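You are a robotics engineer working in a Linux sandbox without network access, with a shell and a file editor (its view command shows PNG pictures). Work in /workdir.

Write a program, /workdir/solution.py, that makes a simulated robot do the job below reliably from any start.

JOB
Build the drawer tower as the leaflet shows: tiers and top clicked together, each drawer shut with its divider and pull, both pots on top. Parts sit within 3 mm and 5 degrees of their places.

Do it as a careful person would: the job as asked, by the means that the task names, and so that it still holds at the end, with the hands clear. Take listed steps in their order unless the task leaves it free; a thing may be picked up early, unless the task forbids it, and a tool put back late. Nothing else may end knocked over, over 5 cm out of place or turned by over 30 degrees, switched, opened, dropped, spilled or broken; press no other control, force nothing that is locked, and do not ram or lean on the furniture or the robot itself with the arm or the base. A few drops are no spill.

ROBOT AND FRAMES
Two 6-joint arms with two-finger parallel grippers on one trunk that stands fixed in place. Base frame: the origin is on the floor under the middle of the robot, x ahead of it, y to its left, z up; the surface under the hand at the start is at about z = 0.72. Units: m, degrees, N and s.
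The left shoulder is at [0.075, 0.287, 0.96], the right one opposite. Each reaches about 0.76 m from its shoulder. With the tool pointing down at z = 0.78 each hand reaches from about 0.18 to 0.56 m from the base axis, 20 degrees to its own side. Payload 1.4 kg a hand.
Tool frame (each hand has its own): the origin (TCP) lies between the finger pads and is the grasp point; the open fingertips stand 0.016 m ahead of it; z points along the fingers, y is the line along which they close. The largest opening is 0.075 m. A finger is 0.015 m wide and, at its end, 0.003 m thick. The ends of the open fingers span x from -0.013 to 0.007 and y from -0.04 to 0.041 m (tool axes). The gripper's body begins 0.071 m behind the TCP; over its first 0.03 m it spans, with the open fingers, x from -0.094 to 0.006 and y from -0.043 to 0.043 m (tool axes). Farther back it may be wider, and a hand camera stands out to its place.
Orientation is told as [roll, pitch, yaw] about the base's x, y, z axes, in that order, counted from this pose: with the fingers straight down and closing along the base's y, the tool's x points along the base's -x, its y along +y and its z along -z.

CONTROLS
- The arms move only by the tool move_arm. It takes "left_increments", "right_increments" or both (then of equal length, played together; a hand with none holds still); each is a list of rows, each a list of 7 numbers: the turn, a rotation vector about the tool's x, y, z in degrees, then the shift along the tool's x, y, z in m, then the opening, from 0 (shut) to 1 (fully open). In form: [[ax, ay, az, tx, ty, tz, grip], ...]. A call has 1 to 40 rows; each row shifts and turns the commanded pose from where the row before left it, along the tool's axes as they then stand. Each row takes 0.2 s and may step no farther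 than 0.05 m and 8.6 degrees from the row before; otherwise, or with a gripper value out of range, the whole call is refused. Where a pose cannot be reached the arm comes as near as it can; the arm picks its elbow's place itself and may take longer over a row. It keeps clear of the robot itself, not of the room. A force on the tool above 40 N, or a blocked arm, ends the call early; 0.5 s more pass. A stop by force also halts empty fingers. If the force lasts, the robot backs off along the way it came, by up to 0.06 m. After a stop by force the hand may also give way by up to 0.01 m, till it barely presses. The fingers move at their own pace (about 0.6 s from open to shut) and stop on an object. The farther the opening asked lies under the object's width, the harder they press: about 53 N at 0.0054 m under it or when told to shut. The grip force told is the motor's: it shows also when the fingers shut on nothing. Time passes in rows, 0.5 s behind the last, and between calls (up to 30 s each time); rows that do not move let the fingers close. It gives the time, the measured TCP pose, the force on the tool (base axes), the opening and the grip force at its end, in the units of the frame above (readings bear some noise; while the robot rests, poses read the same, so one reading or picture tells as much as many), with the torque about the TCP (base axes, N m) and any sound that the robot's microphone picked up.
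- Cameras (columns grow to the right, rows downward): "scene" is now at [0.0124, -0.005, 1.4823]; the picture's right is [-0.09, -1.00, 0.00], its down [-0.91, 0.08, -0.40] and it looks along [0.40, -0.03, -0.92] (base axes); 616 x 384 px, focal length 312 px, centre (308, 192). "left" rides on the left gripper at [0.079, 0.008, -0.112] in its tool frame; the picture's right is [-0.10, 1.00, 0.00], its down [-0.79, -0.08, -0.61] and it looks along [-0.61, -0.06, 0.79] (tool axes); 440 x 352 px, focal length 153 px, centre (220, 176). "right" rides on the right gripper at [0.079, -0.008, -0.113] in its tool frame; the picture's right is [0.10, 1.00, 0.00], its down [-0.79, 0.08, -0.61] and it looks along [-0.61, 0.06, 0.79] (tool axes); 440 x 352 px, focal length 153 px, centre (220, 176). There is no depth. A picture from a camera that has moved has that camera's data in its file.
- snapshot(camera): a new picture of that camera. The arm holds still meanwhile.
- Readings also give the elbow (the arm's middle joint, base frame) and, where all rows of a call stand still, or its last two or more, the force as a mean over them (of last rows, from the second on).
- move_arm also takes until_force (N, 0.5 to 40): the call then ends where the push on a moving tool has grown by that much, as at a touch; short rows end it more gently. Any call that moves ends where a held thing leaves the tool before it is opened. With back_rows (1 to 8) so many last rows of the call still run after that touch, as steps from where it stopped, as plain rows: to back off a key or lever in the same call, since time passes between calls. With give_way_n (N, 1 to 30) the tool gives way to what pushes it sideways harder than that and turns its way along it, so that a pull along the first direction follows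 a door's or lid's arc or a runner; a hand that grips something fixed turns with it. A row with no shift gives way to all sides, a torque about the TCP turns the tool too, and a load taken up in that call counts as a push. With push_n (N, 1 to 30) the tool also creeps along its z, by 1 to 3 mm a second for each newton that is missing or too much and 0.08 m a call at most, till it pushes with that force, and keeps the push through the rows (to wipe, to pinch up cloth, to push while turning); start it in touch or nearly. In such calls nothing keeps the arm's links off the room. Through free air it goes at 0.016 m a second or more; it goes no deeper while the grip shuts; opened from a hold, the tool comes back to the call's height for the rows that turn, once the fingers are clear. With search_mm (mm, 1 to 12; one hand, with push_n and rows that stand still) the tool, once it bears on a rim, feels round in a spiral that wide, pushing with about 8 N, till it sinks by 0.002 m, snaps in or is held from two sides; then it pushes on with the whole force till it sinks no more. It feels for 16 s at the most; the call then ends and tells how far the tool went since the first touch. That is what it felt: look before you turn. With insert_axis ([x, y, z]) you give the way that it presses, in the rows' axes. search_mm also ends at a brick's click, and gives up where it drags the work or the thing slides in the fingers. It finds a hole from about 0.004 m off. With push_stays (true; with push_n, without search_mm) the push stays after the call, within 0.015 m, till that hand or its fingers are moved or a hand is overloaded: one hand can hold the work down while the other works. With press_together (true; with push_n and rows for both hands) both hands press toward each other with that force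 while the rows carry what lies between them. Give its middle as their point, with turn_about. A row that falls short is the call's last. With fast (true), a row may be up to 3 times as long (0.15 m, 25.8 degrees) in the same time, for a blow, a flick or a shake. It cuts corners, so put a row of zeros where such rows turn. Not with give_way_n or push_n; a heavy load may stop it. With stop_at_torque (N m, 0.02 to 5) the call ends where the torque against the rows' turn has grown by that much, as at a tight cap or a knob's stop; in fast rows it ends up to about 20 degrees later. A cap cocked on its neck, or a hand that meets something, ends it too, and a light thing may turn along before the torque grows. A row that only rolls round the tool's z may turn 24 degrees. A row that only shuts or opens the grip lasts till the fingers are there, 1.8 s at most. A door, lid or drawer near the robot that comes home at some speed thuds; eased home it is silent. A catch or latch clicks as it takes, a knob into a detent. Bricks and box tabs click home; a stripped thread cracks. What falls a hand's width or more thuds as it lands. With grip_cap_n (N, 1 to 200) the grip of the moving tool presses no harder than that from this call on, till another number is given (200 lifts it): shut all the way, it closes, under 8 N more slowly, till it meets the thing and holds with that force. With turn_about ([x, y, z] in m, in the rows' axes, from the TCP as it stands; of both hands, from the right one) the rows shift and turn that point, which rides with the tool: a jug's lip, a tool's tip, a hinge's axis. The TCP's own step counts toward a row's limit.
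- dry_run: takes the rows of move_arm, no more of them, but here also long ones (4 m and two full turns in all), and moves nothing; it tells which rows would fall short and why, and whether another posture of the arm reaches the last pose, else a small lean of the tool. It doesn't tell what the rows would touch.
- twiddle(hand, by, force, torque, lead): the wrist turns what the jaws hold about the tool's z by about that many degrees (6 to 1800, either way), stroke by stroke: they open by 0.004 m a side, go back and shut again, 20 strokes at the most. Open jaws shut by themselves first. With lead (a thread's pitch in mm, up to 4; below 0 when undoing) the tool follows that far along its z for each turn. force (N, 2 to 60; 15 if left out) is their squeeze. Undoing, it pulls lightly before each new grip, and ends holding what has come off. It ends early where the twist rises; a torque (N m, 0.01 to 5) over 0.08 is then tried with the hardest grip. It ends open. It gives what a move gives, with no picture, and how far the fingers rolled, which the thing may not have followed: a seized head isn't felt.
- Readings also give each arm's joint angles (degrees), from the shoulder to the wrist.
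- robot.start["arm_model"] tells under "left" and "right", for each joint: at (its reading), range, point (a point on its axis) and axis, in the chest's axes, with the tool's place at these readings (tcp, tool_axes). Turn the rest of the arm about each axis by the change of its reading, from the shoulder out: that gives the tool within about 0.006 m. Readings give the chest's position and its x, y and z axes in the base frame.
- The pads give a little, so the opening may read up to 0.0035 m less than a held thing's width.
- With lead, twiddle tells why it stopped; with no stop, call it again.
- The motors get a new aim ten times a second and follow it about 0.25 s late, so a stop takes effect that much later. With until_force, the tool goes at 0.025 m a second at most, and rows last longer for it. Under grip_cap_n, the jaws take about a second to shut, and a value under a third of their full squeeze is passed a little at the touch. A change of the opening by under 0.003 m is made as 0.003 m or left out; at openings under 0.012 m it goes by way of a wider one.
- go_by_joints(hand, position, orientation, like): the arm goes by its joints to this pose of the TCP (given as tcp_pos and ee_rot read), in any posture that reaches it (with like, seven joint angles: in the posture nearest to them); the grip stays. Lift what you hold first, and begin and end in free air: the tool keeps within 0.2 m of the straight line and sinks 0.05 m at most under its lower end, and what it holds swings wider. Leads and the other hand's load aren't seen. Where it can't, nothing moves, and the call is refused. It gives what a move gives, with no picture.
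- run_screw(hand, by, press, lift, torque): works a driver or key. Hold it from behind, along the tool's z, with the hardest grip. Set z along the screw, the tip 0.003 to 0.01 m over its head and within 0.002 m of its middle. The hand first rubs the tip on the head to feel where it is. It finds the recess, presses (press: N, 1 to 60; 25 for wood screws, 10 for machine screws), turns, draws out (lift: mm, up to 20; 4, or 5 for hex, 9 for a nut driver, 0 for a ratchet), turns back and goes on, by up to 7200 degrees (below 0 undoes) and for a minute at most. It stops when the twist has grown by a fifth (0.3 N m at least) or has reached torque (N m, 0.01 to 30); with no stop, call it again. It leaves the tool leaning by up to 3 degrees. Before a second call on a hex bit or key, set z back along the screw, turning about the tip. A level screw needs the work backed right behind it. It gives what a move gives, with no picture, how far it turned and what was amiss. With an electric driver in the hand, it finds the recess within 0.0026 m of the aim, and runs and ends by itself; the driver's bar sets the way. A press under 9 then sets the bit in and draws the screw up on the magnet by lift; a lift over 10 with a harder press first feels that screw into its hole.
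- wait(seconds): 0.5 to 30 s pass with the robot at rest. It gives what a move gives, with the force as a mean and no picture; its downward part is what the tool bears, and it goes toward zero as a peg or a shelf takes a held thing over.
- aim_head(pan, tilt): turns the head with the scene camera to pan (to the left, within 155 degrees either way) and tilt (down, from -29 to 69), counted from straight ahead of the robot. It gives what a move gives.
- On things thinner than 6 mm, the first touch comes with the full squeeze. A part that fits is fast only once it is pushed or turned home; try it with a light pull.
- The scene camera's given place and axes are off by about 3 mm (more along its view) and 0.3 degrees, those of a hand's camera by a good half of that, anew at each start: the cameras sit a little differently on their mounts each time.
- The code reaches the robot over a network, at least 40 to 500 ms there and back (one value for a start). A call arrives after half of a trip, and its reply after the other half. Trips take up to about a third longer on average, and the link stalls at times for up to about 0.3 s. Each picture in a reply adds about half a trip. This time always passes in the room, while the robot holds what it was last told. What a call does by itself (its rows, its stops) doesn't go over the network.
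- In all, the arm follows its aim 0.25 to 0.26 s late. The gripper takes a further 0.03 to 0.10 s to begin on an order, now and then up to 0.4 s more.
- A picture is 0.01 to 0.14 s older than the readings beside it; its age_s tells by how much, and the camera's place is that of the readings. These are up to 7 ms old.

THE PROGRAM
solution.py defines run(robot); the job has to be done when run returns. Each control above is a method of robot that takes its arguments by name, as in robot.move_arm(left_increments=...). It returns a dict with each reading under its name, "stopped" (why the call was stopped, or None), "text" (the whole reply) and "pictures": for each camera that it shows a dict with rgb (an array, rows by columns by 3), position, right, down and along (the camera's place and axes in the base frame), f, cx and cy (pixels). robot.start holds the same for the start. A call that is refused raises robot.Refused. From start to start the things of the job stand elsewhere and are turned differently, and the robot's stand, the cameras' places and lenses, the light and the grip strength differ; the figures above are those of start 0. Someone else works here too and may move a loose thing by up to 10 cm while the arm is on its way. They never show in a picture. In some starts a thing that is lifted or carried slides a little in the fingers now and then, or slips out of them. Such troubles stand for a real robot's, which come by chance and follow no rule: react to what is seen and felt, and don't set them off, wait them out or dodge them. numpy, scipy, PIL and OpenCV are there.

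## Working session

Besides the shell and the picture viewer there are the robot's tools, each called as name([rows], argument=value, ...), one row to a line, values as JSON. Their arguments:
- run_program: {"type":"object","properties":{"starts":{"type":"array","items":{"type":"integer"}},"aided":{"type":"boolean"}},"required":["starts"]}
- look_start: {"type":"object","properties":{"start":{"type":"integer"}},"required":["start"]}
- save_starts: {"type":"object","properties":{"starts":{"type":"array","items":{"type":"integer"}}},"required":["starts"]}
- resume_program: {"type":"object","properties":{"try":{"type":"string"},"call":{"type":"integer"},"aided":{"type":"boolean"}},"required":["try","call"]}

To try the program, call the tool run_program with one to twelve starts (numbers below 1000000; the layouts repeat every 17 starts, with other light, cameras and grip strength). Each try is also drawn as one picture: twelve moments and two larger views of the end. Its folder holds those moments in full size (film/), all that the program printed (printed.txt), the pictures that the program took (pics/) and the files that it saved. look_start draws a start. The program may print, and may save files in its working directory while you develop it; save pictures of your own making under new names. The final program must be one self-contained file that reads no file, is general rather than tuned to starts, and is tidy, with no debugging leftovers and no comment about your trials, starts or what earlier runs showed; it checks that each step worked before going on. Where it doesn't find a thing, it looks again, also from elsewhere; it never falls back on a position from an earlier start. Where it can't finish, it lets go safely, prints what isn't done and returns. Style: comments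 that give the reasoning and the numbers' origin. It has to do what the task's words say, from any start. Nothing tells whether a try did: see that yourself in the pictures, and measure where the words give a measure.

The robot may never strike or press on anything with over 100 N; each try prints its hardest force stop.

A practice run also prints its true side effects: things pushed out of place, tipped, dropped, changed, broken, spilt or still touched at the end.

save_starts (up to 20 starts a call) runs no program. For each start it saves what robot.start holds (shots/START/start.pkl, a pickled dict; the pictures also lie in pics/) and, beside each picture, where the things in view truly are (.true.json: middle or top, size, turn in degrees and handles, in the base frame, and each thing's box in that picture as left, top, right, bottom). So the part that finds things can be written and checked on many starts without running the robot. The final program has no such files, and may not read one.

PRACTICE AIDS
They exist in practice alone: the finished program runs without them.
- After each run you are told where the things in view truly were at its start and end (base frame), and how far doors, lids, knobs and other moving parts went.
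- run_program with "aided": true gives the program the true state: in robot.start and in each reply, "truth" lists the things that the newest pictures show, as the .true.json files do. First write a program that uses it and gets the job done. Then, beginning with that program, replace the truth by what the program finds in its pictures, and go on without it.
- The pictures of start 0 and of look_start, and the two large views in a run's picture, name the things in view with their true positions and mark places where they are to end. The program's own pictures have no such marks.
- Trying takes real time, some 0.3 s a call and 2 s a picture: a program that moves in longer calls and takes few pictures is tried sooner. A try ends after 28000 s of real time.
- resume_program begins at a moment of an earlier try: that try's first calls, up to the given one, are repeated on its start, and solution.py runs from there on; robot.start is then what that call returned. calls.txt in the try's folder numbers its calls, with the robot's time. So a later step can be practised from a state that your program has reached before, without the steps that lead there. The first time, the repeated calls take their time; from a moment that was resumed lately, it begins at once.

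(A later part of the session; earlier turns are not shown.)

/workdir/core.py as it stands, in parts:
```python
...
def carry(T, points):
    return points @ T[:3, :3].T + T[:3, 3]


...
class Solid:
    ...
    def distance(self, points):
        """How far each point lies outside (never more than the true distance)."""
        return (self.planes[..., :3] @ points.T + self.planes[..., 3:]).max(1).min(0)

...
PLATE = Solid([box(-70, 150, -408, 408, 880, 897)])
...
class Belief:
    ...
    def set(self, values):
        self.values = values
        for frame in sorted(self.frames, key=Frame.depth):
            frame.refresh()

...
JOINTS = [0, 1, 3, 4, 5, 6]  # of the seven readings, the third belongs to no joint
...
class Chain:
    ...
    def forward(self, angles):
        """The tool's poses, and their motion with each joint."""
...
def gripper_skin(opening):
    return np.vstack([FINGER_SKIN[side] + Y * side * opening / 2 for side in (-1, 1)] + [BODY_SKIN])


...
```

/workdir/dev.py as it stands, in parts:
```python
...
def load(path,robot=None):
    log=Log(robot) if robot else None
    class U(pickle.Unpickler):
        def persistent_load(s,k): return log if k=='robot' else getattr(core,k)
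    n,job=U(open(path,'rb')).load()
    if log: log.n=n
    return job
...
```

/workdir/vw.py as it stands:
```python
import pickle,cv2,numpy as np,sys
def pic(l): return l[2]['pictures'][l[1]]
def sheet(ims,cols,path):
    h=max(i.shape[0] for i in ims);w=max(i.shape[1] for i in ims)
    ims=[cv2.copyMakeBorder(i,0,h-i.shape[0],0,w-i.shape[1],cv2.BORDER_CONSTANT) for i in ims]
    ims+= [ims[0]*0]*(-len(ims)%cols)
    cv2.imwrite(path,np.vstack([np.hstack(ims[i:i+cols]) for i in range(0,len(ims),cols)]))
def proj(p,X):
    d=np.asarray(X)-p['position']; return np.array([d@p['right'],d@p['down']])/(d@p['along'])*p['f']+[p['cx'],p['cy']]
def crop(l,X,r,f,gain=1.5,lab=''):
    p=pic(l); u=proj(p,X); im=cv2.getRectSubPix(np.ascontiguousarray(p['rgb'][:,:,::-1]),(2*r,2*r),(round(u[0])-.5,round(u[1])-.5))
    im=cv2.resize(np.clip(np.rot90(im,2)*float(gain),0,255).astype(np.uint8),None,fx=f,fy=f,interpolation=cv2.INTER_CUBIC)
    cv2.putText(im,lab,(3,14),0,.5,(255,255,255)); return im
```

```bash
cd /workdir && head -12 runs/010_start0/printed.txt | cut -c1-200; python3 - <<'EOF'
from dev import *
D=pickle.load(open('runs/010_start0/dry.pkl','rb'))
print(set(t[:300] for _,_,t in D[:6]))
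for lo in range(-10,60,5):
    X=[('body' in t) for T,c,t in D if lo<=c*1e3<lo+5]; print(lo,len(X),sum(X))
for T,c,t in D:
    if 'body' in t and c>.012: 
        pts=carry(T,gripper_skin(.075)); print(round(c*1e3),gripper_skin(.075)[PLATE.distance(pts).argmin()]*1e3,pts[PLATE.distance(pts).argmin()]*1e3,T[:3,2])
    if 'body' not in t and c<.003: 
        pts=carry(T,gripper_skin(.075)); print('   ok',round(c*1e3),gripper_skin(.075)[PLATE.distance(pts).argmin()]*1e3,pts[PLATE.distance(pts).argmin()]*1e3,T[:3,2])
j=load('runs/010_start0/ck_stock.pkl'); arm=j.bench.arms[1]
C=pickle.load(open('runs/010_start0/calls.pkl','rb'))
import re
lags={int(m[0]):np.array(m[1].split(),float) for m in re.findall(r'n=(\d+).*lag \[(.*?)\]',open('runs/010_start0/printed.txt').read())}
for n,name,kw,r in C:
    if n in lags and n<182:
        q=np.radians(r['right_joint angles'])[JOINTS]; T,Jm=arm.chain.forward(q); tau=Jm.T@np.r_[r['right_wrist_force'],r['right_wrist_torque']]
        print(n,'tau',-tau,'K Nm/rad',(-tau/np.radians(lags[n])).round(0))
EOF
```

```text
  look 5 1.3s drawer:132/1.00 drawer:156/0.99 drawer:154/0.99 
  look 7 0.1s pink_tier:150/0.99 drawer:120/1.00 teal_tier:30/0.97 
  look 9 0.1s teal_tier:169/0.99 purple_tier:59/0.95 drawer:147/0.99 
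  look 12 1.2s purple_tier:172/1.00 top_tray:86/0.84 drawer:127/0.98 teal_tier:102/0.94 
  look 14 0.1s drawer:123/1.00 purple_tier:159/0.86 top_tray:31/0.61 teal_tier:173/0.91 
  look 16 0.0s top_tray:127/1.00 purple_tier:104/0.95 
stock 55.82124209403992 []
left [ 0.01  0.65  0.07 -0.93 -1.53 -1.6 ] [-3.26  2.5  -1.21  0.04 -0.03 -0.01] [2.11 1.61 1.94 0.27 0.26 0.29]
right [ 0.24  0.04  0.46 -2.8   2.39 -3.63] [-13.07   5.1    2.96   0.14   0.28   0.24] [0.76 0.99 1.66 0.23 0.18 0.22]
== checkpoint stock call 16 t=60
spot [ 0.3  -0.02  0.73]
   near n=169 off [ 0.6  0.2 32.7  0.2 -0.2 -0.2] F [-2.8, -1.9, 15.5] w 0.0 lag [-0.39  3.89  0.74 -4.02  0.5  -0.39]
{"right hand would fall short: row 6, 7, 8, 9 (row 6: the arm would meet the robot's body; short by 0.012 m and 0.0 degrees; no clear posture reaches the last pose from here; it does with the tool turned by [-7.0, 27.0, -12.0] degrees about the base axes)", "right hand would fall short: row 7, 8, 9 (row 7: the arm would meet the robot's body; short by 0.033 m and 0.0 degrees; no clear posture reaches the last pose from here)", "right hand would fall short: row 5, 6, 7, 8, 9 (row 5: the arm would meet the robot's body; short by 0.004 m and 1.0 degrees; no clear posture reaches the last pose from here)", "right hand would fall short: row 8, 9 (row 8: the arm would meet the robot's body; short by 0.006 m and 0.0 degrees; no clear posture reaches the last pose from here)", 'every row is in reach', "right hand would fall short: row 7, 8, 9 (row 7: the arm would meet the robot's body; short by 0.022 m and 0.0 degrees; no clear posture reaches the last pose from here)"}
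-10 74 57
-5 18 10
0 10 4
5 7 2
10 5 2
15 0 0
20 6 1
25 7 1
30 3 0
35 5 0
40 5 0
45 5 0
50 0 0
55 5 0
   ok -4 [100.  24. -98.] [104.3  -27.37 892.71] [ 0.23 -0.04 -0.97]
   ok -3 [ 100.    -24.   -110.33] [145.98 -79.24 894.42] [ 0.31 -0.06 -0.95]
14 [100. -24. -98.] [164.03  20.41 876.16] [-0.47 -0.08 -0.88]
   ok 1 [-26.88  44.62  -5.  ] [ 150.56 -251.13  897.32] [-0.25 -0.1  -0.96]
   ok -8 [-94.   37.5 -62.6] [ 137.74 -225.17  888.62] [ 0.22  0.01 -0.98]
   ok -8 [  18.   12. -115.] [ 136.93 -183.55  888.13] [ 0.77 -0.14 -0.63]
   ok -8 [-51.07  55.1  -36.27] [137.57  18.14 887.7 ] [ 0.37  0.09 -0.93]
29 [   7.   43. -101.] [178.11 -62.46 850.55] [-0.13 -0.57 -0.81]
   ok -3 [-54.    54.17 -33.78] [ 144.49 -169.44  893.52] [ 0.08  0.12 -0.99]
   ok -8 [ -79.57  -30.71 -101.  ] [125.9  -25.25 888.34] [ 0.44  0.09 -0.9 ]
   ok -5 [-94.   60.5 -50. ] [ 143.28 -203.38  892.24] [-0.33 -0.32 -0.89]
   ok -8 [  2.21  56.5  -40.  ] [136.46 103.16 888.39] [-0.32 -0.05 -0.95]
   ok 2 [100.  24. -98.] [147.34   8.95 899.38] [-0.23  0.31 -0.92]
   ok -8 [-78.89  45.94 -45.56] [ 141.08 -254.64  888.7 ] [ 0.39  0.19 -0.9 ]
   ok -6 [ -80.      5.14 -149.86] [123.6    9.59 890.71] [ 0.01  0.03 -1.  ]
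   ok 2 [  7.  -60.5 -50. ] [151.9   55.46 897.5 ] [ 0.36 -0.1  -0.93]
   ok -3 [ 100.    -24.   -122.67] [146.7  -68.75 894.18] [ 0.15 -0.32 -0.94]
   ok -8 [-94.   55.9 -50. ] [ 132.   -151.73  888.63] [ 0.16 -0.26 -0.95]
   ok 3 [  7.   56.5 -40. ] [152.7    5.29 897.17] [-0.01 -0.03 -1.  ]
   ok 0 [100.  24. -98.] [149.98 -37.38 887.7 ] [-0.02 -0.26 -0.97]
   ok -6 [ -49.14  -36.   -166.14] [118.27  69.9  886.38] [ 0.34 -0.08 -0.94]
   ok -8 [-41.1  60.5 -71. ] [117.07 -58.69 888.33] [ 0.31  0.09 -0.95]
   ok -8 [ -68.   24. -101.] [ 117.02 -144.68  887.96] [-0.28  0.08 -0.96]
   ok -8 [ 88. -24. -98.] [ 139.69 -246.33  888.7 ] [ 0.34  0.08 -0.94]
   ok -6 [  91.     24.   -125.75] [143.51  -8.68 890.18] [ 0.37 -0.16 -0.92]
   ok -4 [ 64. -24. -98.] [ 128.03 -372.93  892.6 ] [-0.09  0.14 -0.99]
   ok 2 [ 76. -24. -98.] [ 147.74 -399.53  899.18] [-0.09  0.46 -0.88]
   ok -8 [-48.   -51.83 -27.56] [107.91  -1.91 888.35] [ 0.08 -0.03 -1.  ]
   ok -7 [-51.    53.   -30.67] [140.39  72.38 890.22] [ 0.06  0.09 -0.99]
14 [ -94.   43. -101.] [161.46 -29.06 866.33] [ 0.18 -0.16 -0.97]
   ok -8 [-23.81 -43.94  -1.5 ] [ 142.47 -385.96  887.59] [-0.11  0.17 -0.98]
   ok -2 [-39.    48.33 -18.22] [147.67  99.62 892.03] [-0.3  -0.05 -0.95]
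   ok -8 [ 7.   44.17 -2.67] [ 138.48 -103.46  889.14] [-0.5  -0.07 -0.86]
23 [  7.  -37.5 -50. ] [ 171.71 -430.69  869.67] [-0.38 -0.13 -0.91]
169 tau [-0.32  4.85  1.37 -1.47  0.18 -0.02] K Nm/rad [ 47.  71. 106.  21.  21.   4.]
170 tau [ 0.01  7.38  2.17 -2.18  0.21 -0.05] K Nm/rad [-29.  67. 107.  19.  37.  11.]
171 tau [-0.35  7.66  2.82 -1.75  0.32  0.05] K Nm/rad [125.  71.  77.  12.  42. -57.]
172 tau [-0.17  8.28  2.9  -1.95  0.21  0.03] K Nm/rad [53. 74. 69. 13. 13.  6.]
173 tau [ 0.01  8.86  3.1  -2.2   0.19  0.07] K Nm/rad [-9. 73. 71. 13. 12. 13.]
174 tau [ 0.13  9.64  3.67 -2.11  0.19  0.01] K Nm/rad [53. 73. 82. 12. 12.  3.]
177 tau [ 0.88  4.05  2.65  0.44 -0.61  0.17] K Nm/rad [ 65.  84. 107.  32.   8.  24.]
178 tau [ 1.59  5.26  2.54 -0.23 -1.16  0.04] K Nm/rad [ 80.  71.  65. -19.  11.   3.]
179 tau [ 1.56  6.59  3.56  0.01 -1.18  0.13] K Nm/rad [ 78.  81.  89. -19.  11.  11.]
180 tau [ 0.95  6.74  3.95  0.27 -0.86  0.1 ] K Nm/rad [ 46.  76.  96. -31.   8.   8.]
181 tau [ 1.64  6.77  2.35 -1.01 -1.08 -0.04] K Nm/rad [79. 69. 56. 62. 10. -4.]
```

```bash
cd /workdir; ls; wc -l src/*.py dev.py dv.py
```

```text
__pycache__
a1.py
a2.py
build.py
c1.pkl
c1.py
c2.py
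core.py
core_old.py
dev.py
dv.py
dv_old.py
g1.pkl
g1.py
g2.py
g3.py
geo.py
kin.py
pics
runs
shots
solution.py
src
start0
t1.py
t2.py
t3.py
t4.py
v
vw.py
xl.py
  102 src/10_geometry.py
  135 src/20_shapes.py
  106 src/25_belief.py
  270 src/30_vision.py
  229 src/40_arm.py
  171 src/50_bench.py
  224 src/60_planner.py
  149 src/70_handling.py
   46 dev.py
   31 dv.py
 1463 total
```

```bash
cd /workdir; cat src/00*.py 2>/dev/null; cat src/10_geometry.py src/20_shapes.py
```

```text
import functools
import itertools
from collections import namedtuple
from types import SimpleNamespace

import cv2
import numpy as np
from scipy.linalg import block_diag
from scipy.spatial import ConvexHull
from scipy.spatial.transform import Rotation

MM = 1e-3
DEG = np.pi / 180


# ---------------------------------------------------------------------------------------------
# Poses are 4 x 4 matrices. A small motion is (shift, turn) in base axes, about the pose's origin.
# ---------------------------------------------------------------------------------------------

def turn(vector):
    return cv2.Rodrigues(np.asarray(vector, float))[0]


def turn_of(matrix):
    return Rotation.from_matrix(matrix).as_rotvec()


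def pose(position=(0, 0, 0), axes=None):
    T = np.eye(4)
    T[:3, 3] = position
    if axes is not None:
        T[:3, :3] = axes
    return T


def upright(x, y, z, yaw=0.0):
    return pose((x, y, z), turn((0, 0, yaw)))


def inverse(T):
    return pose(-T[:3, :3].T @ T[:3, 3], T[:3, :3].T)


def moved(T, motion):
    return pose(T[:3, 3] + motion[:3], turn(motion[3:]) @ T[:3, :3])


def lifted(T, height):
    return pose(T[:3, 3] + (0, 0, height), T[:3, :3])


def motion_to(goal, T):
    return np.r_[goal[:3, 3] - T[:3, 3], turn_of(goal[:3, :3] @ T[:3, :3].T)]


def carry(T, points):
    return points @ T[:3, :3].T + T[:3, 3]


def yaw_of(T):
    return np.arctan2(T[1, 0] - T[0, 1], T[0, 0] + T[1, 1])


def tilt_of(T):
    return np.arccos(np.clip(T[2, 2], -1, 1))


def wrapped(angle):
    return (angle + np.pi) % (2 * np.pi) - np.pi


def unit(v):
    return v / np.maximum(np.linalg.norm(v, axis=-1, keepdims=True), 1e-12)


def squared_up(matrix):
    """The rotation nearest to a matrix of rounded readings."""
    U, _, V = np.linalg.svd(matrix)
    return U @ V


def skew(v):
    return np.array([[0, -v[2], v[1]], [v[2], 0, -v[0]], [-v[1], v[0], 0]])


def lever(offset):
    """Turns a small motion about one origin into the same motion about an origin that far away."""
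    matrix = np.eye(6)
    matrix[:3, 3:] = -skew(offset)
    return matrix


def spread(mm, degrees):
    """Standard deviations along and about three axes."""
    return np.r_[np.ones(3) * mm * MM, np.ones(3) * degrees * DEG]


def turned_about(point, vector):
    R = turn(vector)
    return pose(point - R @ point, R)


# ---------------------------------------------------------------------------------------------
# Shapes, in mm. A part's origin is the middle of its underside, its front is -y. The sizes were
# measured on close-up pictures of the parts from several sides.
# ---------------------------------------------------------------------------------------------

def box(x0, x1, y0, y1, z0, z1):
    return np.array(list(itertools.product((x0, x1), (y0, y1), (z0, z1))), float)


def both_sides(*boxes):
    return list(boxes) + [(-b[1], -b[0]) + b[2:] for b in boxes]


def square_frame(x, y, inner, outer, z0, z1):
    return [(x - outer, x - inner, y - outer, y + outer, z0, z1), (x + inner, x + outer, y - outer, y + outer, z0, z1),
            (x - inner, x + inner, y - outer, y - inner, z0, z1), (x - inner, x + inner, y + inner, y + outer, z0, z1)]


def circle(radius, z, count, x=0.0, y=0.0):
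    angles = np.arange(count) * 2 * np.pi / count
    return np.c_[x + radius * np.cos(angles), y + radius * np.sin(angles), np.full(count, z)]


class Solid:
    """A union of convex lumps, each given by its corners: hides what is behind it, and collides."""

    def __init__(self, lumps):
        self.lumps = [np.asarray(lump, float) * MM for lump in lumps]
        faces = [np.unique(ConvexHull(lump).equations.round(7), axis=0) for lump in self.lumps]
        most = max(map(len, faces))
        self.planes = np.array([np.resize(f, (most, 4)) for f in faces])
        corners = np.vstack(self.lumps)
        self.low, self.high = corners.min(0), corners.max(0)
        self.middle = (self.low + self.high) / 2
        self.radius = np.linalg.norm(corners - self.middle, axis=1).max()

    def distance(self, points):
        """How far each point lies outside (never more than the true distance)."""
        return (self.planes[..., :3] @ points.T + self.planes[..., 3:]).max(1).min(0)

    def hit(self, origin, rays):
        """For unit rays: how far the first face is (inf for a miss), and its normal."""
        normals = self.planes[..., :3]
        height = normals @ origin + self.planes[..., 3]
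        slope = normals @ rays.T
        with np.errstate(divide='ignore', invalid='ignore'):
            depth = -height[..., None] / slope
        entering = np.where(slope < 0, depth, -np.inf)
        near = entering.max(1)
        near[(near > np.where(slope >= 0, depth, np.inf).min(1)) | (near < 0)] = np.inf
        lump, index = near.argmin(0), np.arange(len(rays))
        return near[lump, index], normals[lump, entering[lump, :, index].argmax(1)]

    def skin(self, spacing):
        """Points along the lumps' edges and across their faces."""
        points = []
        for lump in self.lumps:
            for face in ConvexHull(lump).simplices:
                for a, b in itertools.combinations(lump[face], 2):
                    points.append(np.linspace(a, b, int(np.linalg.norm(b - a) / spacing) + 2))
        points = np.vstack(points)
        return points[np.unique((points / spacing * 1.5).round(), axis=0, return_index=True)[1]]


class Shape(Solid):
    """A solid with points along its outer edges, each with the normals of the two faces that meet
    there and the radius to which the edge is rounded. Turned by its period, it is the same again."""

    def __init__(self, boxes, spacing, rounding=0.0, rims=(), lumps=(), posts=(), period=360):
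        super().__init__([box(*b[:6]) for b in boxes] + list(lumps))
        edges = []
        limits = np.array([b[:6] for b in boxes], float).reshape(-1, 3, 2)
        for b, axis, i, j in itertools.product(range(len(boxes)), range(3), (0, 1), (0, 1)):
            u, v = [k for k in range(3) if k != axis]
            first, second = np.eye(3)[u] * (2 * i - 1), np.eye(3)[v] * (2 * j - 1)
            low, high = limits[b, axis]
            count = max(1, int((high - low) / spacing))
            points = np.zeros((count, 3))
            points[:, axis] = low + (high - low) * (np.arange(count) + 0.5) / count
            points[:, u], points[:, v] = limits[b, u, i], limits[b, v, j]
            # An edge of one box is an edge of the whole only where no other box adjoins it.
            for offset in (first - second, second - first, first + second):
                probe = (points + 0.05 * offset)[:, None]
                points = points[~((probe > limits[..., 0]) & (probe < limits[..., 1])).all(2).any(1)]
            radius = boxes[b][6] if len(boxes[b]) > 6 else rounding
            edges += [np.r_[p, first, second, radius] for p in points]
        for x, y, z, radius, outward, up in rims:
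            for d in circle(1, 0, int(2 * np.pi * radius / spacing)):
                edges.append(np.r_[d * radius + (x, y, z), d * outward, 0, 0, up, rounding])
        # A cylinder's outline is that of a square post with its four edges rounded all the way.
        for radius, height in posts:
            for a, b, z in itertools.product((-1, 1), (-1, 1), np.arange(spacing, height - 1, spacing)):
                edges.append(np.r_[a * radius, b * radius, z, a, 0, 0, 0, b, 0, radius])
        edges = np.array(edges)
        self.points, self.rounding = edges[:, :3] * MM, edges[:, 9] * MM
        self.first, self.second = edges[:, 3:6], edges[:, 6:9]
        self.outline, self.period = self.skin(8 * MM), period * DEG


TIER = Shape(both_sides((43, 52, -62, 62, 9, 45)) + [(-52, 52, -62, 62, 0, 9), (-43, 43, 58, 62, 9, 45)], 3, 0.3,
             lumps=[box(x - 2, x + 2, y - 2, y + 2, 45, 50) for x in (-47.5, 47.5) for y in (-45, 55)])
DRAWER = Shape(both_sides((39.4, 42.4, -59.4, 59.4, 3, 35), (11, 39.4, -59.4, -56.4, 3, 35),
                          (35.4, 39.4, 7, 10, 3, 32), (35.4, 39.4, 14, 17, 3, 32))
               + [(-42.4, 42.4, -59.4, 59.4, 0, 3), (-39.4, 39.4, 56.4, 59.4, 3, 35), (-11, 11, -59.4, -56.4, 3, 15.5)],
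               3, 0.3)
TRAY = Shape(both_sides((49, 52, -62, 62, 9, 21)) + square_frame(20, -28, 20.6, 22.8, 9, 15)
             + [(-52, 52, -62, 62, 0, 9), (-49, 49, -62, -59, 9, 21), (-49, 49, 59, 62, 9, 21)], 3, 0.3,
             rims=[(-20, 28, 15, 22.7, -1, 1), (-20, 28, 15, 24.9, 1, 1)])
PULL = Shape([(-8, 8, -12, 2, 0, 18.5, 1.5), (-15, 15, 2, 5, 0, 19.5), (-10.5, 10.5, 5, 9, 0, 19.5),
              (-15, 15, 9, 12, 0, 19.5)], 1.3, 0.7)
DIVIDER = Shape([(-39, 39, -1.5, 1.5, 0, 30)], 1.5, 0.3, period=180)
POT = Shape(square_frame(0, 0, 17, 20, 3, 34) + [(-20, 20, -20, 20, 0, 3)], 2, 0.3, period=90)
CUP = Shape([], 2, 0.3, rims=[(0, 0, 60, 22, 1, 1), (0, 0, 60, 19, -1, 1), (0, 0, 0, 22, 1, -1)], posts=[(22, 60)],
            lumps=[np.vstack([circle(22, 0, 16), circle(22, 60, 16)])], period=1)
HOLDER = Shape([(-30, 30, -7, -2, 0, 9), (-30, 30, 2, 7, 0, 9)], 3)


def finger_slice(z, back, thickness):
    return [(x, y, z) for x in (back, 7) for y in (0, thickness)]


# The gripper in its tool frame: a finger (its pad at y = 0) is a blade that widens and thickens
# toward its root. Behind the fingers come their slide, the motor, and the camera on its stalk.
FINGER_SLICES = [finger_slice(16, -8.5, 3), finger_slice(-12, -33, 8.5), finger_slice(-40, -60, 19),
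                 finger_slice(-50, -94, 23), finger_slice(-71, -94, 23)]
FINGERS = {side: Solid([np.array(a + b) * (1, side, 1) for a, b in zip(FINGER_SLICES, FINGER_SLICES[1:])])
           for side in (-1, 1)}
PALM = Solid([box(-94, 7, -43, 43, -101, -63), box(-80, -8, -36, 36, -215, -101)])
STALK = Solid([box(64, 100, -24, 24, -135, -98), box(-8, 70, -12, 12, -150, -115)])
# The plate that carries both arms, in the base frame.
PLATE = Solid([box(-70, 150, -408, 408, 880, 897)])
# Where the leaflet may be, counted from the middle of the board with x toward its far edge.
LEAFLET = Solid([[(x + lean, y, z) for x in (205, 400) for y in (-260, 260) for lean, z in ((0, 0), (70, 300))]])
```

```bash
cd /workdir; cat src/25_belief.py src/30_vision.py
```

```text
# ---------------------------------------------------------------------------------------------
# The belief: a Kalman filter over the poses of all parts and the errors of arms and cameras.
# ---------------------------------------------------------------------------------------------

class Belief:
    """One vector with one covariance, so that a picture of one thing corrects all that is tied to it."""

    def __init__(self):
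        self.values, self.covariance, self.frames = np.zeros(0), np.zeros((0, 0)), []

    def enrol(self, frame, deviations):
        slot = len(self.values) + np.arange(len(deviations))
        self.values = np.r_[self.values, np.zeros(len(slot))]
        self.covariance = block_diag(self.covariance, np.diag(deviations ** 2))
        self.frames.append(frame)
        return slot

    def set(self, values):
        self.values = values
        for frame in sorted(self.frames, key=Frame.depth):
            frame.refresh()

    def snapshot(self):
        return self.values, self.covariance.copy(), [(frame.anchor, frame.carrier) for frame in self.frames]

    def restore(self, snapshot):
        values, covariance, anchors = snapshot
        self.covariance = covariance.copy()
        for frame, (anchor, carrier) in zip(self.frames, anchors):
            frame.anchor, frame.carrier = anchor, carrier
        self.set(values)

    def mix(self, slot, rows, noise):
        """The errors in a slot become these combinations of all errors, plus fresh noise."""
        self.covariance[slot] = rows @ self.covariance
        self.covariance[:, slot] = self.covariance @ rows.T
        self.covariance[slot, slot] += noise ** 2


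class Frame:
    """An estimated pose that rides on a carrier (None for the base). Its errors are counted along
    and about its own axes; its jacobian tells how it moves with each value of the belief."""

    def __init__(self, belief, anchor, deviations, carrier=None):
        self.belief, self.anchor, self.carrier = belief, anchor, carrier
        self.slot = belief.enrol(self, deviations)

    def depth(self):
        return self.carrier.depth() + 1 if self.carrier else 0

    def rides_on(self, other):
        return self.carrier is other or (self.carrier is not None and self.carrier.rides_on(other))

    def refresh(self):
        error = self.belief.values[self.slot]
        self.local = self.anchor @ pose(error[:3], turn(error[3:]))
        self.pose = self.carrier.pose @ self.local if self.carrier else self.local
        self.jacobian = self.share_of(self.carrier)
        self.jacobian[:3, self.slot[:3]] = self.jacobian[3:, self.slot[3:]] = self.pose[:3, :3]

    def share_of(self, other):
        if other is None:
            return np.zeros((6, len(self.belief.values)))
        return lever(self.pose[:3, 3] - other.pose[:3, 3]) @ other.jacobian

    def against(self, other):
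        """The jacobian of this frame's motion as seen from the other."""
        return self.jacobian - self.share_of(other)

    def put(self, T, deviations, carrier=None, remembered=0.0):
        """Sets the frame at pose T on a carrier. Along the axes marked in remembered, T derives from
        the estimate so far and inherits its errors."""
        rows = np.kron(np.eye(2), T[:3, :3].T) @ self.against(carrier)
        self.belief.mix(self.slot, rows * (np.ones(6) * remembered)[:, None], deviations)
        self.anchor, self.carrier = inverse(carrier.pose) @ T if carrier else T, carrier
        values = self.belief.values.copy()
        values[self.slot] = 0
        self.belief.set(values)

    def loosen(self, deviations):
        self.belief.covariance[self.slot, self.slot] += deviations ** 2

    def doubt(self, other):
        """The standard deviations of its motion as seen from the other frame, in base axes."""
        rows = self.against(other)
        return np.sqrt(np.einsum('ij,ij->i', rows @ self.belief.covariance, rows))


class Thing(Frame):
    """A part of the kit, or a fixed thing that is only in the way."""

    def __init__(self, belief, name, shape, colour):
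        super().__init__(belief, np.eye(4), np.zeros(6))
        self.name, self.shape, self.colour = name, shape, colour
        self.found = self.examined = False

    @property
    def solid(self):
        return self.shape, self.pose, self.colour

    def turn_nearest_to(self, T):
        """Of the poses that look the same, takes the one nearest to T."""
        angle = self.shape.period * np.round(yaw_of(inverse(self.pose) @ T) / self.shape.period)
        self.put(self.pose @ upright(0, 0, 0, angle), np.zeros(6), self.carrier, remembered=1)


# ---------------------------------------------------------------------------------------------
# Vision: the edges of the known shapes are laid over the edges in the pictures.
# ---------------------------------------------------------------------------------------------

# Each colour as (ln red/green, ln blue/green), which shading leaves alone.
COLOURS = {'board': (-0.21, 0.23), 'purple': (0.13, 0.51), 'pink': (0.51, 0.28), 'teal': (-0.75, -0.04),
           'yellow': (0.14, -1.02), 'blue': (-0.62, 0.56), 'orange': (0.66, -0.88), 'green': (-1.05, -0.96),
           'grey': (-0.02, 0.00), 'wood': (0.20, -0.38)}
EDGE_NOISE = 0.5  # px; several times the grain's effect, as neighbouring points share their errors
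SHAPE_NOISE = np.diag(spread(0.15, 0.1) ** 2)  # no picture tells a pose better than the shapes are known


def sigmoid(x):
    return 1 / (1 + np.exp(-np.clip(x, -30, 30)))


def lookup(image, pixels, method=cv2.INTER_LINEAR):
    shape = pixels.shape[:-1]
    pixels = pixels.reshape(-1, shape[-1], 2).astype(np.float32)
    values = cv2.remap(image, pixels, None, method, borderMode=cv2.BORDER_REPLICATE)
    return values.reshape(shape + image.shape[2:])


def camera_pose(picture):
    return pose(picture['position'], squared_up(np.array([picture['right'], picture['down'], picture['along']]).T))


class View:
    """A picture, with the frame of its camera and the share of each colour in each pixel."""

    def __init__(self, picture, frame):
        self.rgb, self.frame = np.asarray(picture['rgb'], np.float32), frame
        self.f, self.centre = picture['f'], np.array([picture['cx'], picture['cy']]) - 0.5
        self.smooth = cv2.GaussianBlur(self.rgb, (0, 0), 0.7)
        self.slopes = [cv2.Sobel(self.smooth, -1, *order) / 8 for order in ((1, 0), (0, 1))]
        logs = np.log(self.smooth + 4)
        self.chroma = np.dstack([logs[..., 0] - logs[..., 1], logs[..., 2] - logs[..., 1]])

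    def light_on(self, board_pixels):
        """The colour cast and the exposure, from pixels of which most show the board; None if too few do."""
        columns, rows = board_pixels.astype(int).T
        casts, levels, cast = self.chroma[rows, columns] - COLOURS['board'], self.smooth[rows, columns, 1], 0
        for width in (0.22, 0.12, 0.08):
            near = np.linalg.norm(casts - cast, axis=1) < width
            if near.sum() < 25:
                return None
            cast = np.median(casts[near], 0).astype(np.float32)
        return cast, np.median(levels[near])

    def sort_colours(self, cast, level):
        chroma = self.chroma - cast
        # Gloss bleaches a colour, so it may lie anywhere on a stretch of its line from grey.
        odds = {}
        for name, colour in COLOURS.items():
            colour = np.float32(colour)
            least, most = (1, 1) if name in ('grey', 'wood') else (0.8, 1.2) if name == 'board' else (0.65, 2)
            along = np.clip(chroma @ colour / (colour @ colour), least, most)
            miss = ((chroma - along[..., None] * colour) ** 2).sum(2)
            odds[name] = 1 / (miss + 0.004) ** 3
        total = sum(odds.values())
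        self.share = {name: value / total for name, value in odds.items()}
        self.share['grey'] *= sigmoid((self.smooth[..., 1] / level - 0.7) * 12)  # the gripper is grey too, but dark

    @property
    def eye(self):
        return self.frame.pose[:3, 3]

    def local(self, points):
        return (points - self.eye) @ self.frame.pose[:3, :3]

    def project(self, points):
        local = self.local(points)
        return local[..., :2] / np.maximum(local[..., 2:], 1e-3) * self.f + self.centre

    def rays(self, pixels):
        return unit(np.c_[(pixels - self.centre) / self.f, np.ones(len(pixels))]) @ self.frame.pose[:3, :3].T

    def on_level(self, pixels, z):
        rays = self.rays(pixels)
        return self.eye + rays * (z - self.eye[2]) / np.minimum(rays[:, 2:], -1e-3)

    def pixel_size(self, point):
        return np.linalg.norm(point - self.eye) / self.f

    def inside(self, pixels, border=4):
        return ((pixels > border) & (pixels < np.array(self.rgb.shape[1::-1]) - 1 - border)).all(-1)

    def first_hits(self, pixels, solids):
        """Per pixel: the depth, the index among solids and the normal of the nearest surface."""
        rays = self.rays(pixels)
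        depth, owner, normal = np.full(len(rays), np.inf), np.full(len(rays), -1), np.zeros((len(rays), 3))
        for index, (solid, T, _) in enumerate(solids):
            offset = carry(T, solid.middle) - self.eye
            near = np.flatnonzero(offset @ offset - (rays @ offset).clip(0) ** 2 < solid.radius ** 2)
            if len(near):
                d, n = solid.hit(carry(inverse(T), self.eye), rays[near] @ T[:3, :3])
                closer = d < depth[near]
                near = near[closer]
                depth[near], owner[near], normal[near] = d[closer], index, n[closer] @ T[:3, :3].T
        return depth, owner, normal


class Edges:
    """The edge points that a view should show of a thing at pose T, among other solids."""

    def __init__(self, view, thing, T, others, most=None):
        self.view, self.thing, self.own = view, thing, view.share[thing.colour]
        shape = thing.shape
        chosen = slice(None, None, max(1, len(shape.points) // most) if most else 1)
        first, second, radius = shape.first[chosen], shape.second[chosen], shape.rounding[chosen, None]
        axis = shape.points[chosen] - radius * (first + second)
        sight = unit(carry(inverse(T), view.eye) - axis)
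        a, b = (first * sight).sum(1, keepdims=True), (second * sight).sum(1, keepdims=True)
        # With one face turned away the edge is an outline, which touches the rounding at a tangent;
        # with both in sight it is a crease, seen at the rounding's middle.
        outline = a * b < 0
        outward = unit(np.where(outline, np.abs(b) * first + np.abs(a) * second, first + second))
        self.points, self.tangents, self.outline = axis + radius * outward, np.cross(first, second), outline[:, 0]
        pixels, self.normals, stretch = self.drawn(T)
        side = ((view.project(carry(T, self.points + 1e-4 * outward)) - pixels) * self.normals).sum(1)
        self.tangents[side < 0] *= -1  # so that each normal in the picture points away from the thing
        self.normals[side < 0] *= -1
        local = view.local(carry(T, self.points))
        reach = np.linalg.norm(local, axis=1)
        keep = (np.maximum(a, b)[:, 0] > 0.02) & (self.outline | (radius[:, 0] < 1 * MM))
        keep &= view.inside(pixels) & (local[:, 2] > 0.02) & (stretch * reach / view.f > 0.3)
        self.select(keep)
        pixels, reach = pixels[keep], reach[keep]

        solids = [(shape, T, thing.colour)] + others
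        probes = pixels[None] + np.array([-2.0, -0.8, 0.8, 2.0, 0.0])[:, None, None] * self.normals
        depth, owner, normal = view.first_hits(probes.reshape(-1, 2), solids)
        depth, owner, normal = depth.reshape(5, -1), owner.reshape(5, -1), normal.reshape(5, -1, 3)
        same = np.array([colour == thing.colour for _, _, colour in solids] + [False])[owner]
        self.border = self.outline & same[1] & ~same[2] & ~same[3]
        self.alone = np.all([(owner[i] == owner[i + 1]) & (np.linalg.norm(normal[i] - normal[i + 1], axis=1) < 0.6)
                             for i in (0, 2)], 0)
        # What stands in front may lie a little elsewhere than believed, so keep off its borders.
        self.select((depth[4] > reach - 2.5 * MM) & ~((owner > 0) & (depth < reach - 3 * MM)).any(0))

    def __len__(self):
        return len(self.points)

    def select(self, keep):
        for name in ('points', 'tangents', 'normals', 'outline', 'border', 'alone'):
            if hasattr(self, name):
                setattr(self, name, getattr(self, name)[keep])

    def drawn(self, T):
        """Where the points fall in the picture, the edges' normals there, and px per m along them."""
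        pixels = self.view.project(carry(T, self.points))
        along = self.view.project(carry(T, self.points + 1e-4 * self.tangents)) - pixels
        return pixels, unit(along)[:, ::-1] * (1, -1), np.linalg.norm(along, axis=1) / 1e-4

    def scores(self, T, shifts):
        """How well the picture bears out pose T with each of many shifts, from 0 to about 1."""
        if len(self) < 4:
            return np.zeros(len(shifts))
        pixels = self.view.project(carry(T, self.points)[:, None] + shifts)
        normals = self.drawn(T)[1][:, None]
        slope = sum(lookup(s, pixels) * normals[..., k, None] for k, s in enumerate(self.view.slopes))
        strength = np.minimum(np.linalg.norm(slope, axis=2) / 8, 1)
        within = lookup(self.own, pixels - 1.5 * normals)
        contrast = (within - lookup(self.own, pixels + 1.5 * normals))[self.border].sum(0) / max(self.border.sum(), 10)
        return 0.6 * contrast + 0.5 * (strength * within).mean(0)

    def measure(self, reach):
        """Finds each point's edge within reach pixels, as the steepest step in colour."""
        pixels, self.normals, _ = self.drawn(self.thing.pose)
        offsets = np.arange(-reach - 0.75, reach + 0.76, 0.25)
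        line = pixels[:, None] + offsets[:, None] * self.normals[:, None]
        along = (self.normals[:, ::-1] * (-1, 1))[:, None]
        profile = sum(lookup(self.view.rgb, line + k * along, cv2.INTER_CUBIC) for k in (-1, 0, 1)) / 3
        steep = np.linalg.norm(profile[:, 4:] - profile[:, :-4], axis=2)
        offsets, line = offsets[3:-3], line[:, 3:-3]
        before, peak, after = steep[:, :-2], steep[:, 1:-1], steep[:, 2:]
        step = 1.5 * self.normals[:, None]
        within, without = lookup(self.own, line - step), lookup(self.own, line + step)
        fitting = np.where(self.border[:, None], within * (1.25 - without), np.maximum(within, without)) + 0.02
        merit = (peak > before) * (peak >= after) * np.minimum(peak, 30) * fitting
        merit *= np.exp(-1.2 * (offsets / reach) ** 2)
        best = np.arange(len(pixels)), merit.argmax(1)
        a, b, c = before[best], peak[best], after[best]
        offset = offsets[best[1]] + 0.125 * (a - c) / np.minimum(a - 2 * b + c, -1e-6)
        self.found = pixels + offset[:, None] * self.normals
        self.weights = (merit[best] > 0) * np.clip((b - 5) / 15, 0, 1) * np.minimum(2 * fitting[best], 1)
        # A thin wall's edges could be taken for each other, so wide searches use the borders alone.
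        self.weights *= np.where(self.border, 1, 0.4 if reach < 2 else 0.03) * np.where(self.alone, 1, 0.4)

    def misses(self):
        """The points' misses in px, and their change with a motion of the thing against the camera."""
        view, T = self.view, self.thing.pose
        world = carry(T, self.points)
        local = view.local(world)
        pull = np.c_[self.normals, -(self.normals * local[:, :2]).sum(1) / local[:, 2]] * view.f / local[:, 2:]
        pull = pull @ view.frame.pose[:3, :3].T
        return ((view.project(world) - self.found) * self.normals).sum(1), np.c_[pull, np.cross(world - T[:3, 3], pull)]

    def hits(self):
        return (np.abs(self.misses()[0]) < 0.9) & (self.weights > 0.04)

    def support(self):
        """The share of the border points that lie on an edge of the right colour."""
        return self.hits()[self.border].sum() / max(self.border.sum(), 1)

    def evidence(self):
        """For comparing poses: points on an edge count for a pose, the others against it."""
        return (self.hits() * (1.5 - np.abs(self.misses()[0])) - 0.5).sum()


def search(view, things, others, pivot, radius, turns):
    """Tries the things together at a grid of shifts in the pivot's xy plane and at turns about its z.
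    Returns (score, transform) of the best shift for each turn, the best first."""
    pitch = 1.5 * view.pixel_size(pivot[:3, 3])
    axis = np.arange(-int(radius / pitch), int(radius / pitch) + 1) * pitch
    shifts = np.array([(x, y, 0) for x in axis for y in axis if np.hypot(x, y) <= radius]) @ pivot[:3, :3].T
    results, drawn_at = [], np.inf
    for angle in turns:
        spin = turned_about(pivot[:3, 3], angle * pivot[:3, 2])
        poses = [spin @ thing.pose for thing in things]
        if abs(angle - drawn_at) > 9 * DEG:
            solids = [(thing.shape, T, thing.colour) for thing, T in zip(things, poses)]
            sets = [Edges(view, thing, poses[i], solids[:i] + solids[i + 1:] + others, 300)
                    for i, thing in enumerate(things)]
            drawn_at = angle
        scores = sum(edges.scores(T, shifts) * len(edges) for edges, T in zip(sets, poses))
        scores = scores / max(1, sum(map(len, sets)))
        results.append((scores.max(), pose(shifts[scores.argmax()]) @ spin))
    return sorted(results, key=lambda result: -result[0])


def fit(view, things, solids_besides, guesses=None, reaches=(3, 2, 1.5, 1)):
    """Updates the belief so that the things' drawn edges lie on the seen ones. A guess is a transform
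    that a search found for a thing; it only sets where the fit starts. Returns each thing's Edges."""
    belief = view.frame.belief
    prior, covariance = belief.values, belief.covariance

    def update(terms):
        H, g = np.zeros_like(covariance), np.zeros_like(prior)
        for thing, stiffness, slope in terms:
            rows = thing.against(view.frame)
            H += rows.T @ stiffness @ rows
            g += rows.T @ slope
        system = np.eye(len(prior)) + covariance @ H
        belief.set(prior + np.linalg.solve(system, covariance @ (H @ (belief.values - prior) - g)))
        return system

    if guesses:
        stiffness = np.diag(spread(1, 1) ** -2)
        update([(thing, stiffness, -stiffness @ motion_to(guess @ thing.pose, thing.pose))
                for thing, guess in guesses.items()])
    for stage, reach in enumerate(reaches):
        if stage in (0, len(reaches) - 2):
            sets = [Edges(view, thing, thing.pose, solids_besides([thing])) for thing in things]
            sets = [edges for edges in sets if len(edges)]
        for edges in sets:
            edges.measure(reach)
        for softness in (0.6, 0.3, 0.25):
            terms = []
            for edges in sets:
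                miss, rows = edges.misses()
                weighted = rows.T * edges.weights / (1 + (miss / (softness * reach)) ** 2) / EDGE_NOISE ** 2
                damping = np.linalg.inv(np.eye(6) + weighted @ rows @ SHAPE_NOISE)
                terms.append((edges.thing, damping @ weighted @ rows, damping @ weighted @ miss))
            system = update(terms)
    posterior = np.linalg.solve(system, covariance)
    belief.covariance = (posterior + posterior.T) / 2
    return {edges.thing: edges for edges in sets}
```

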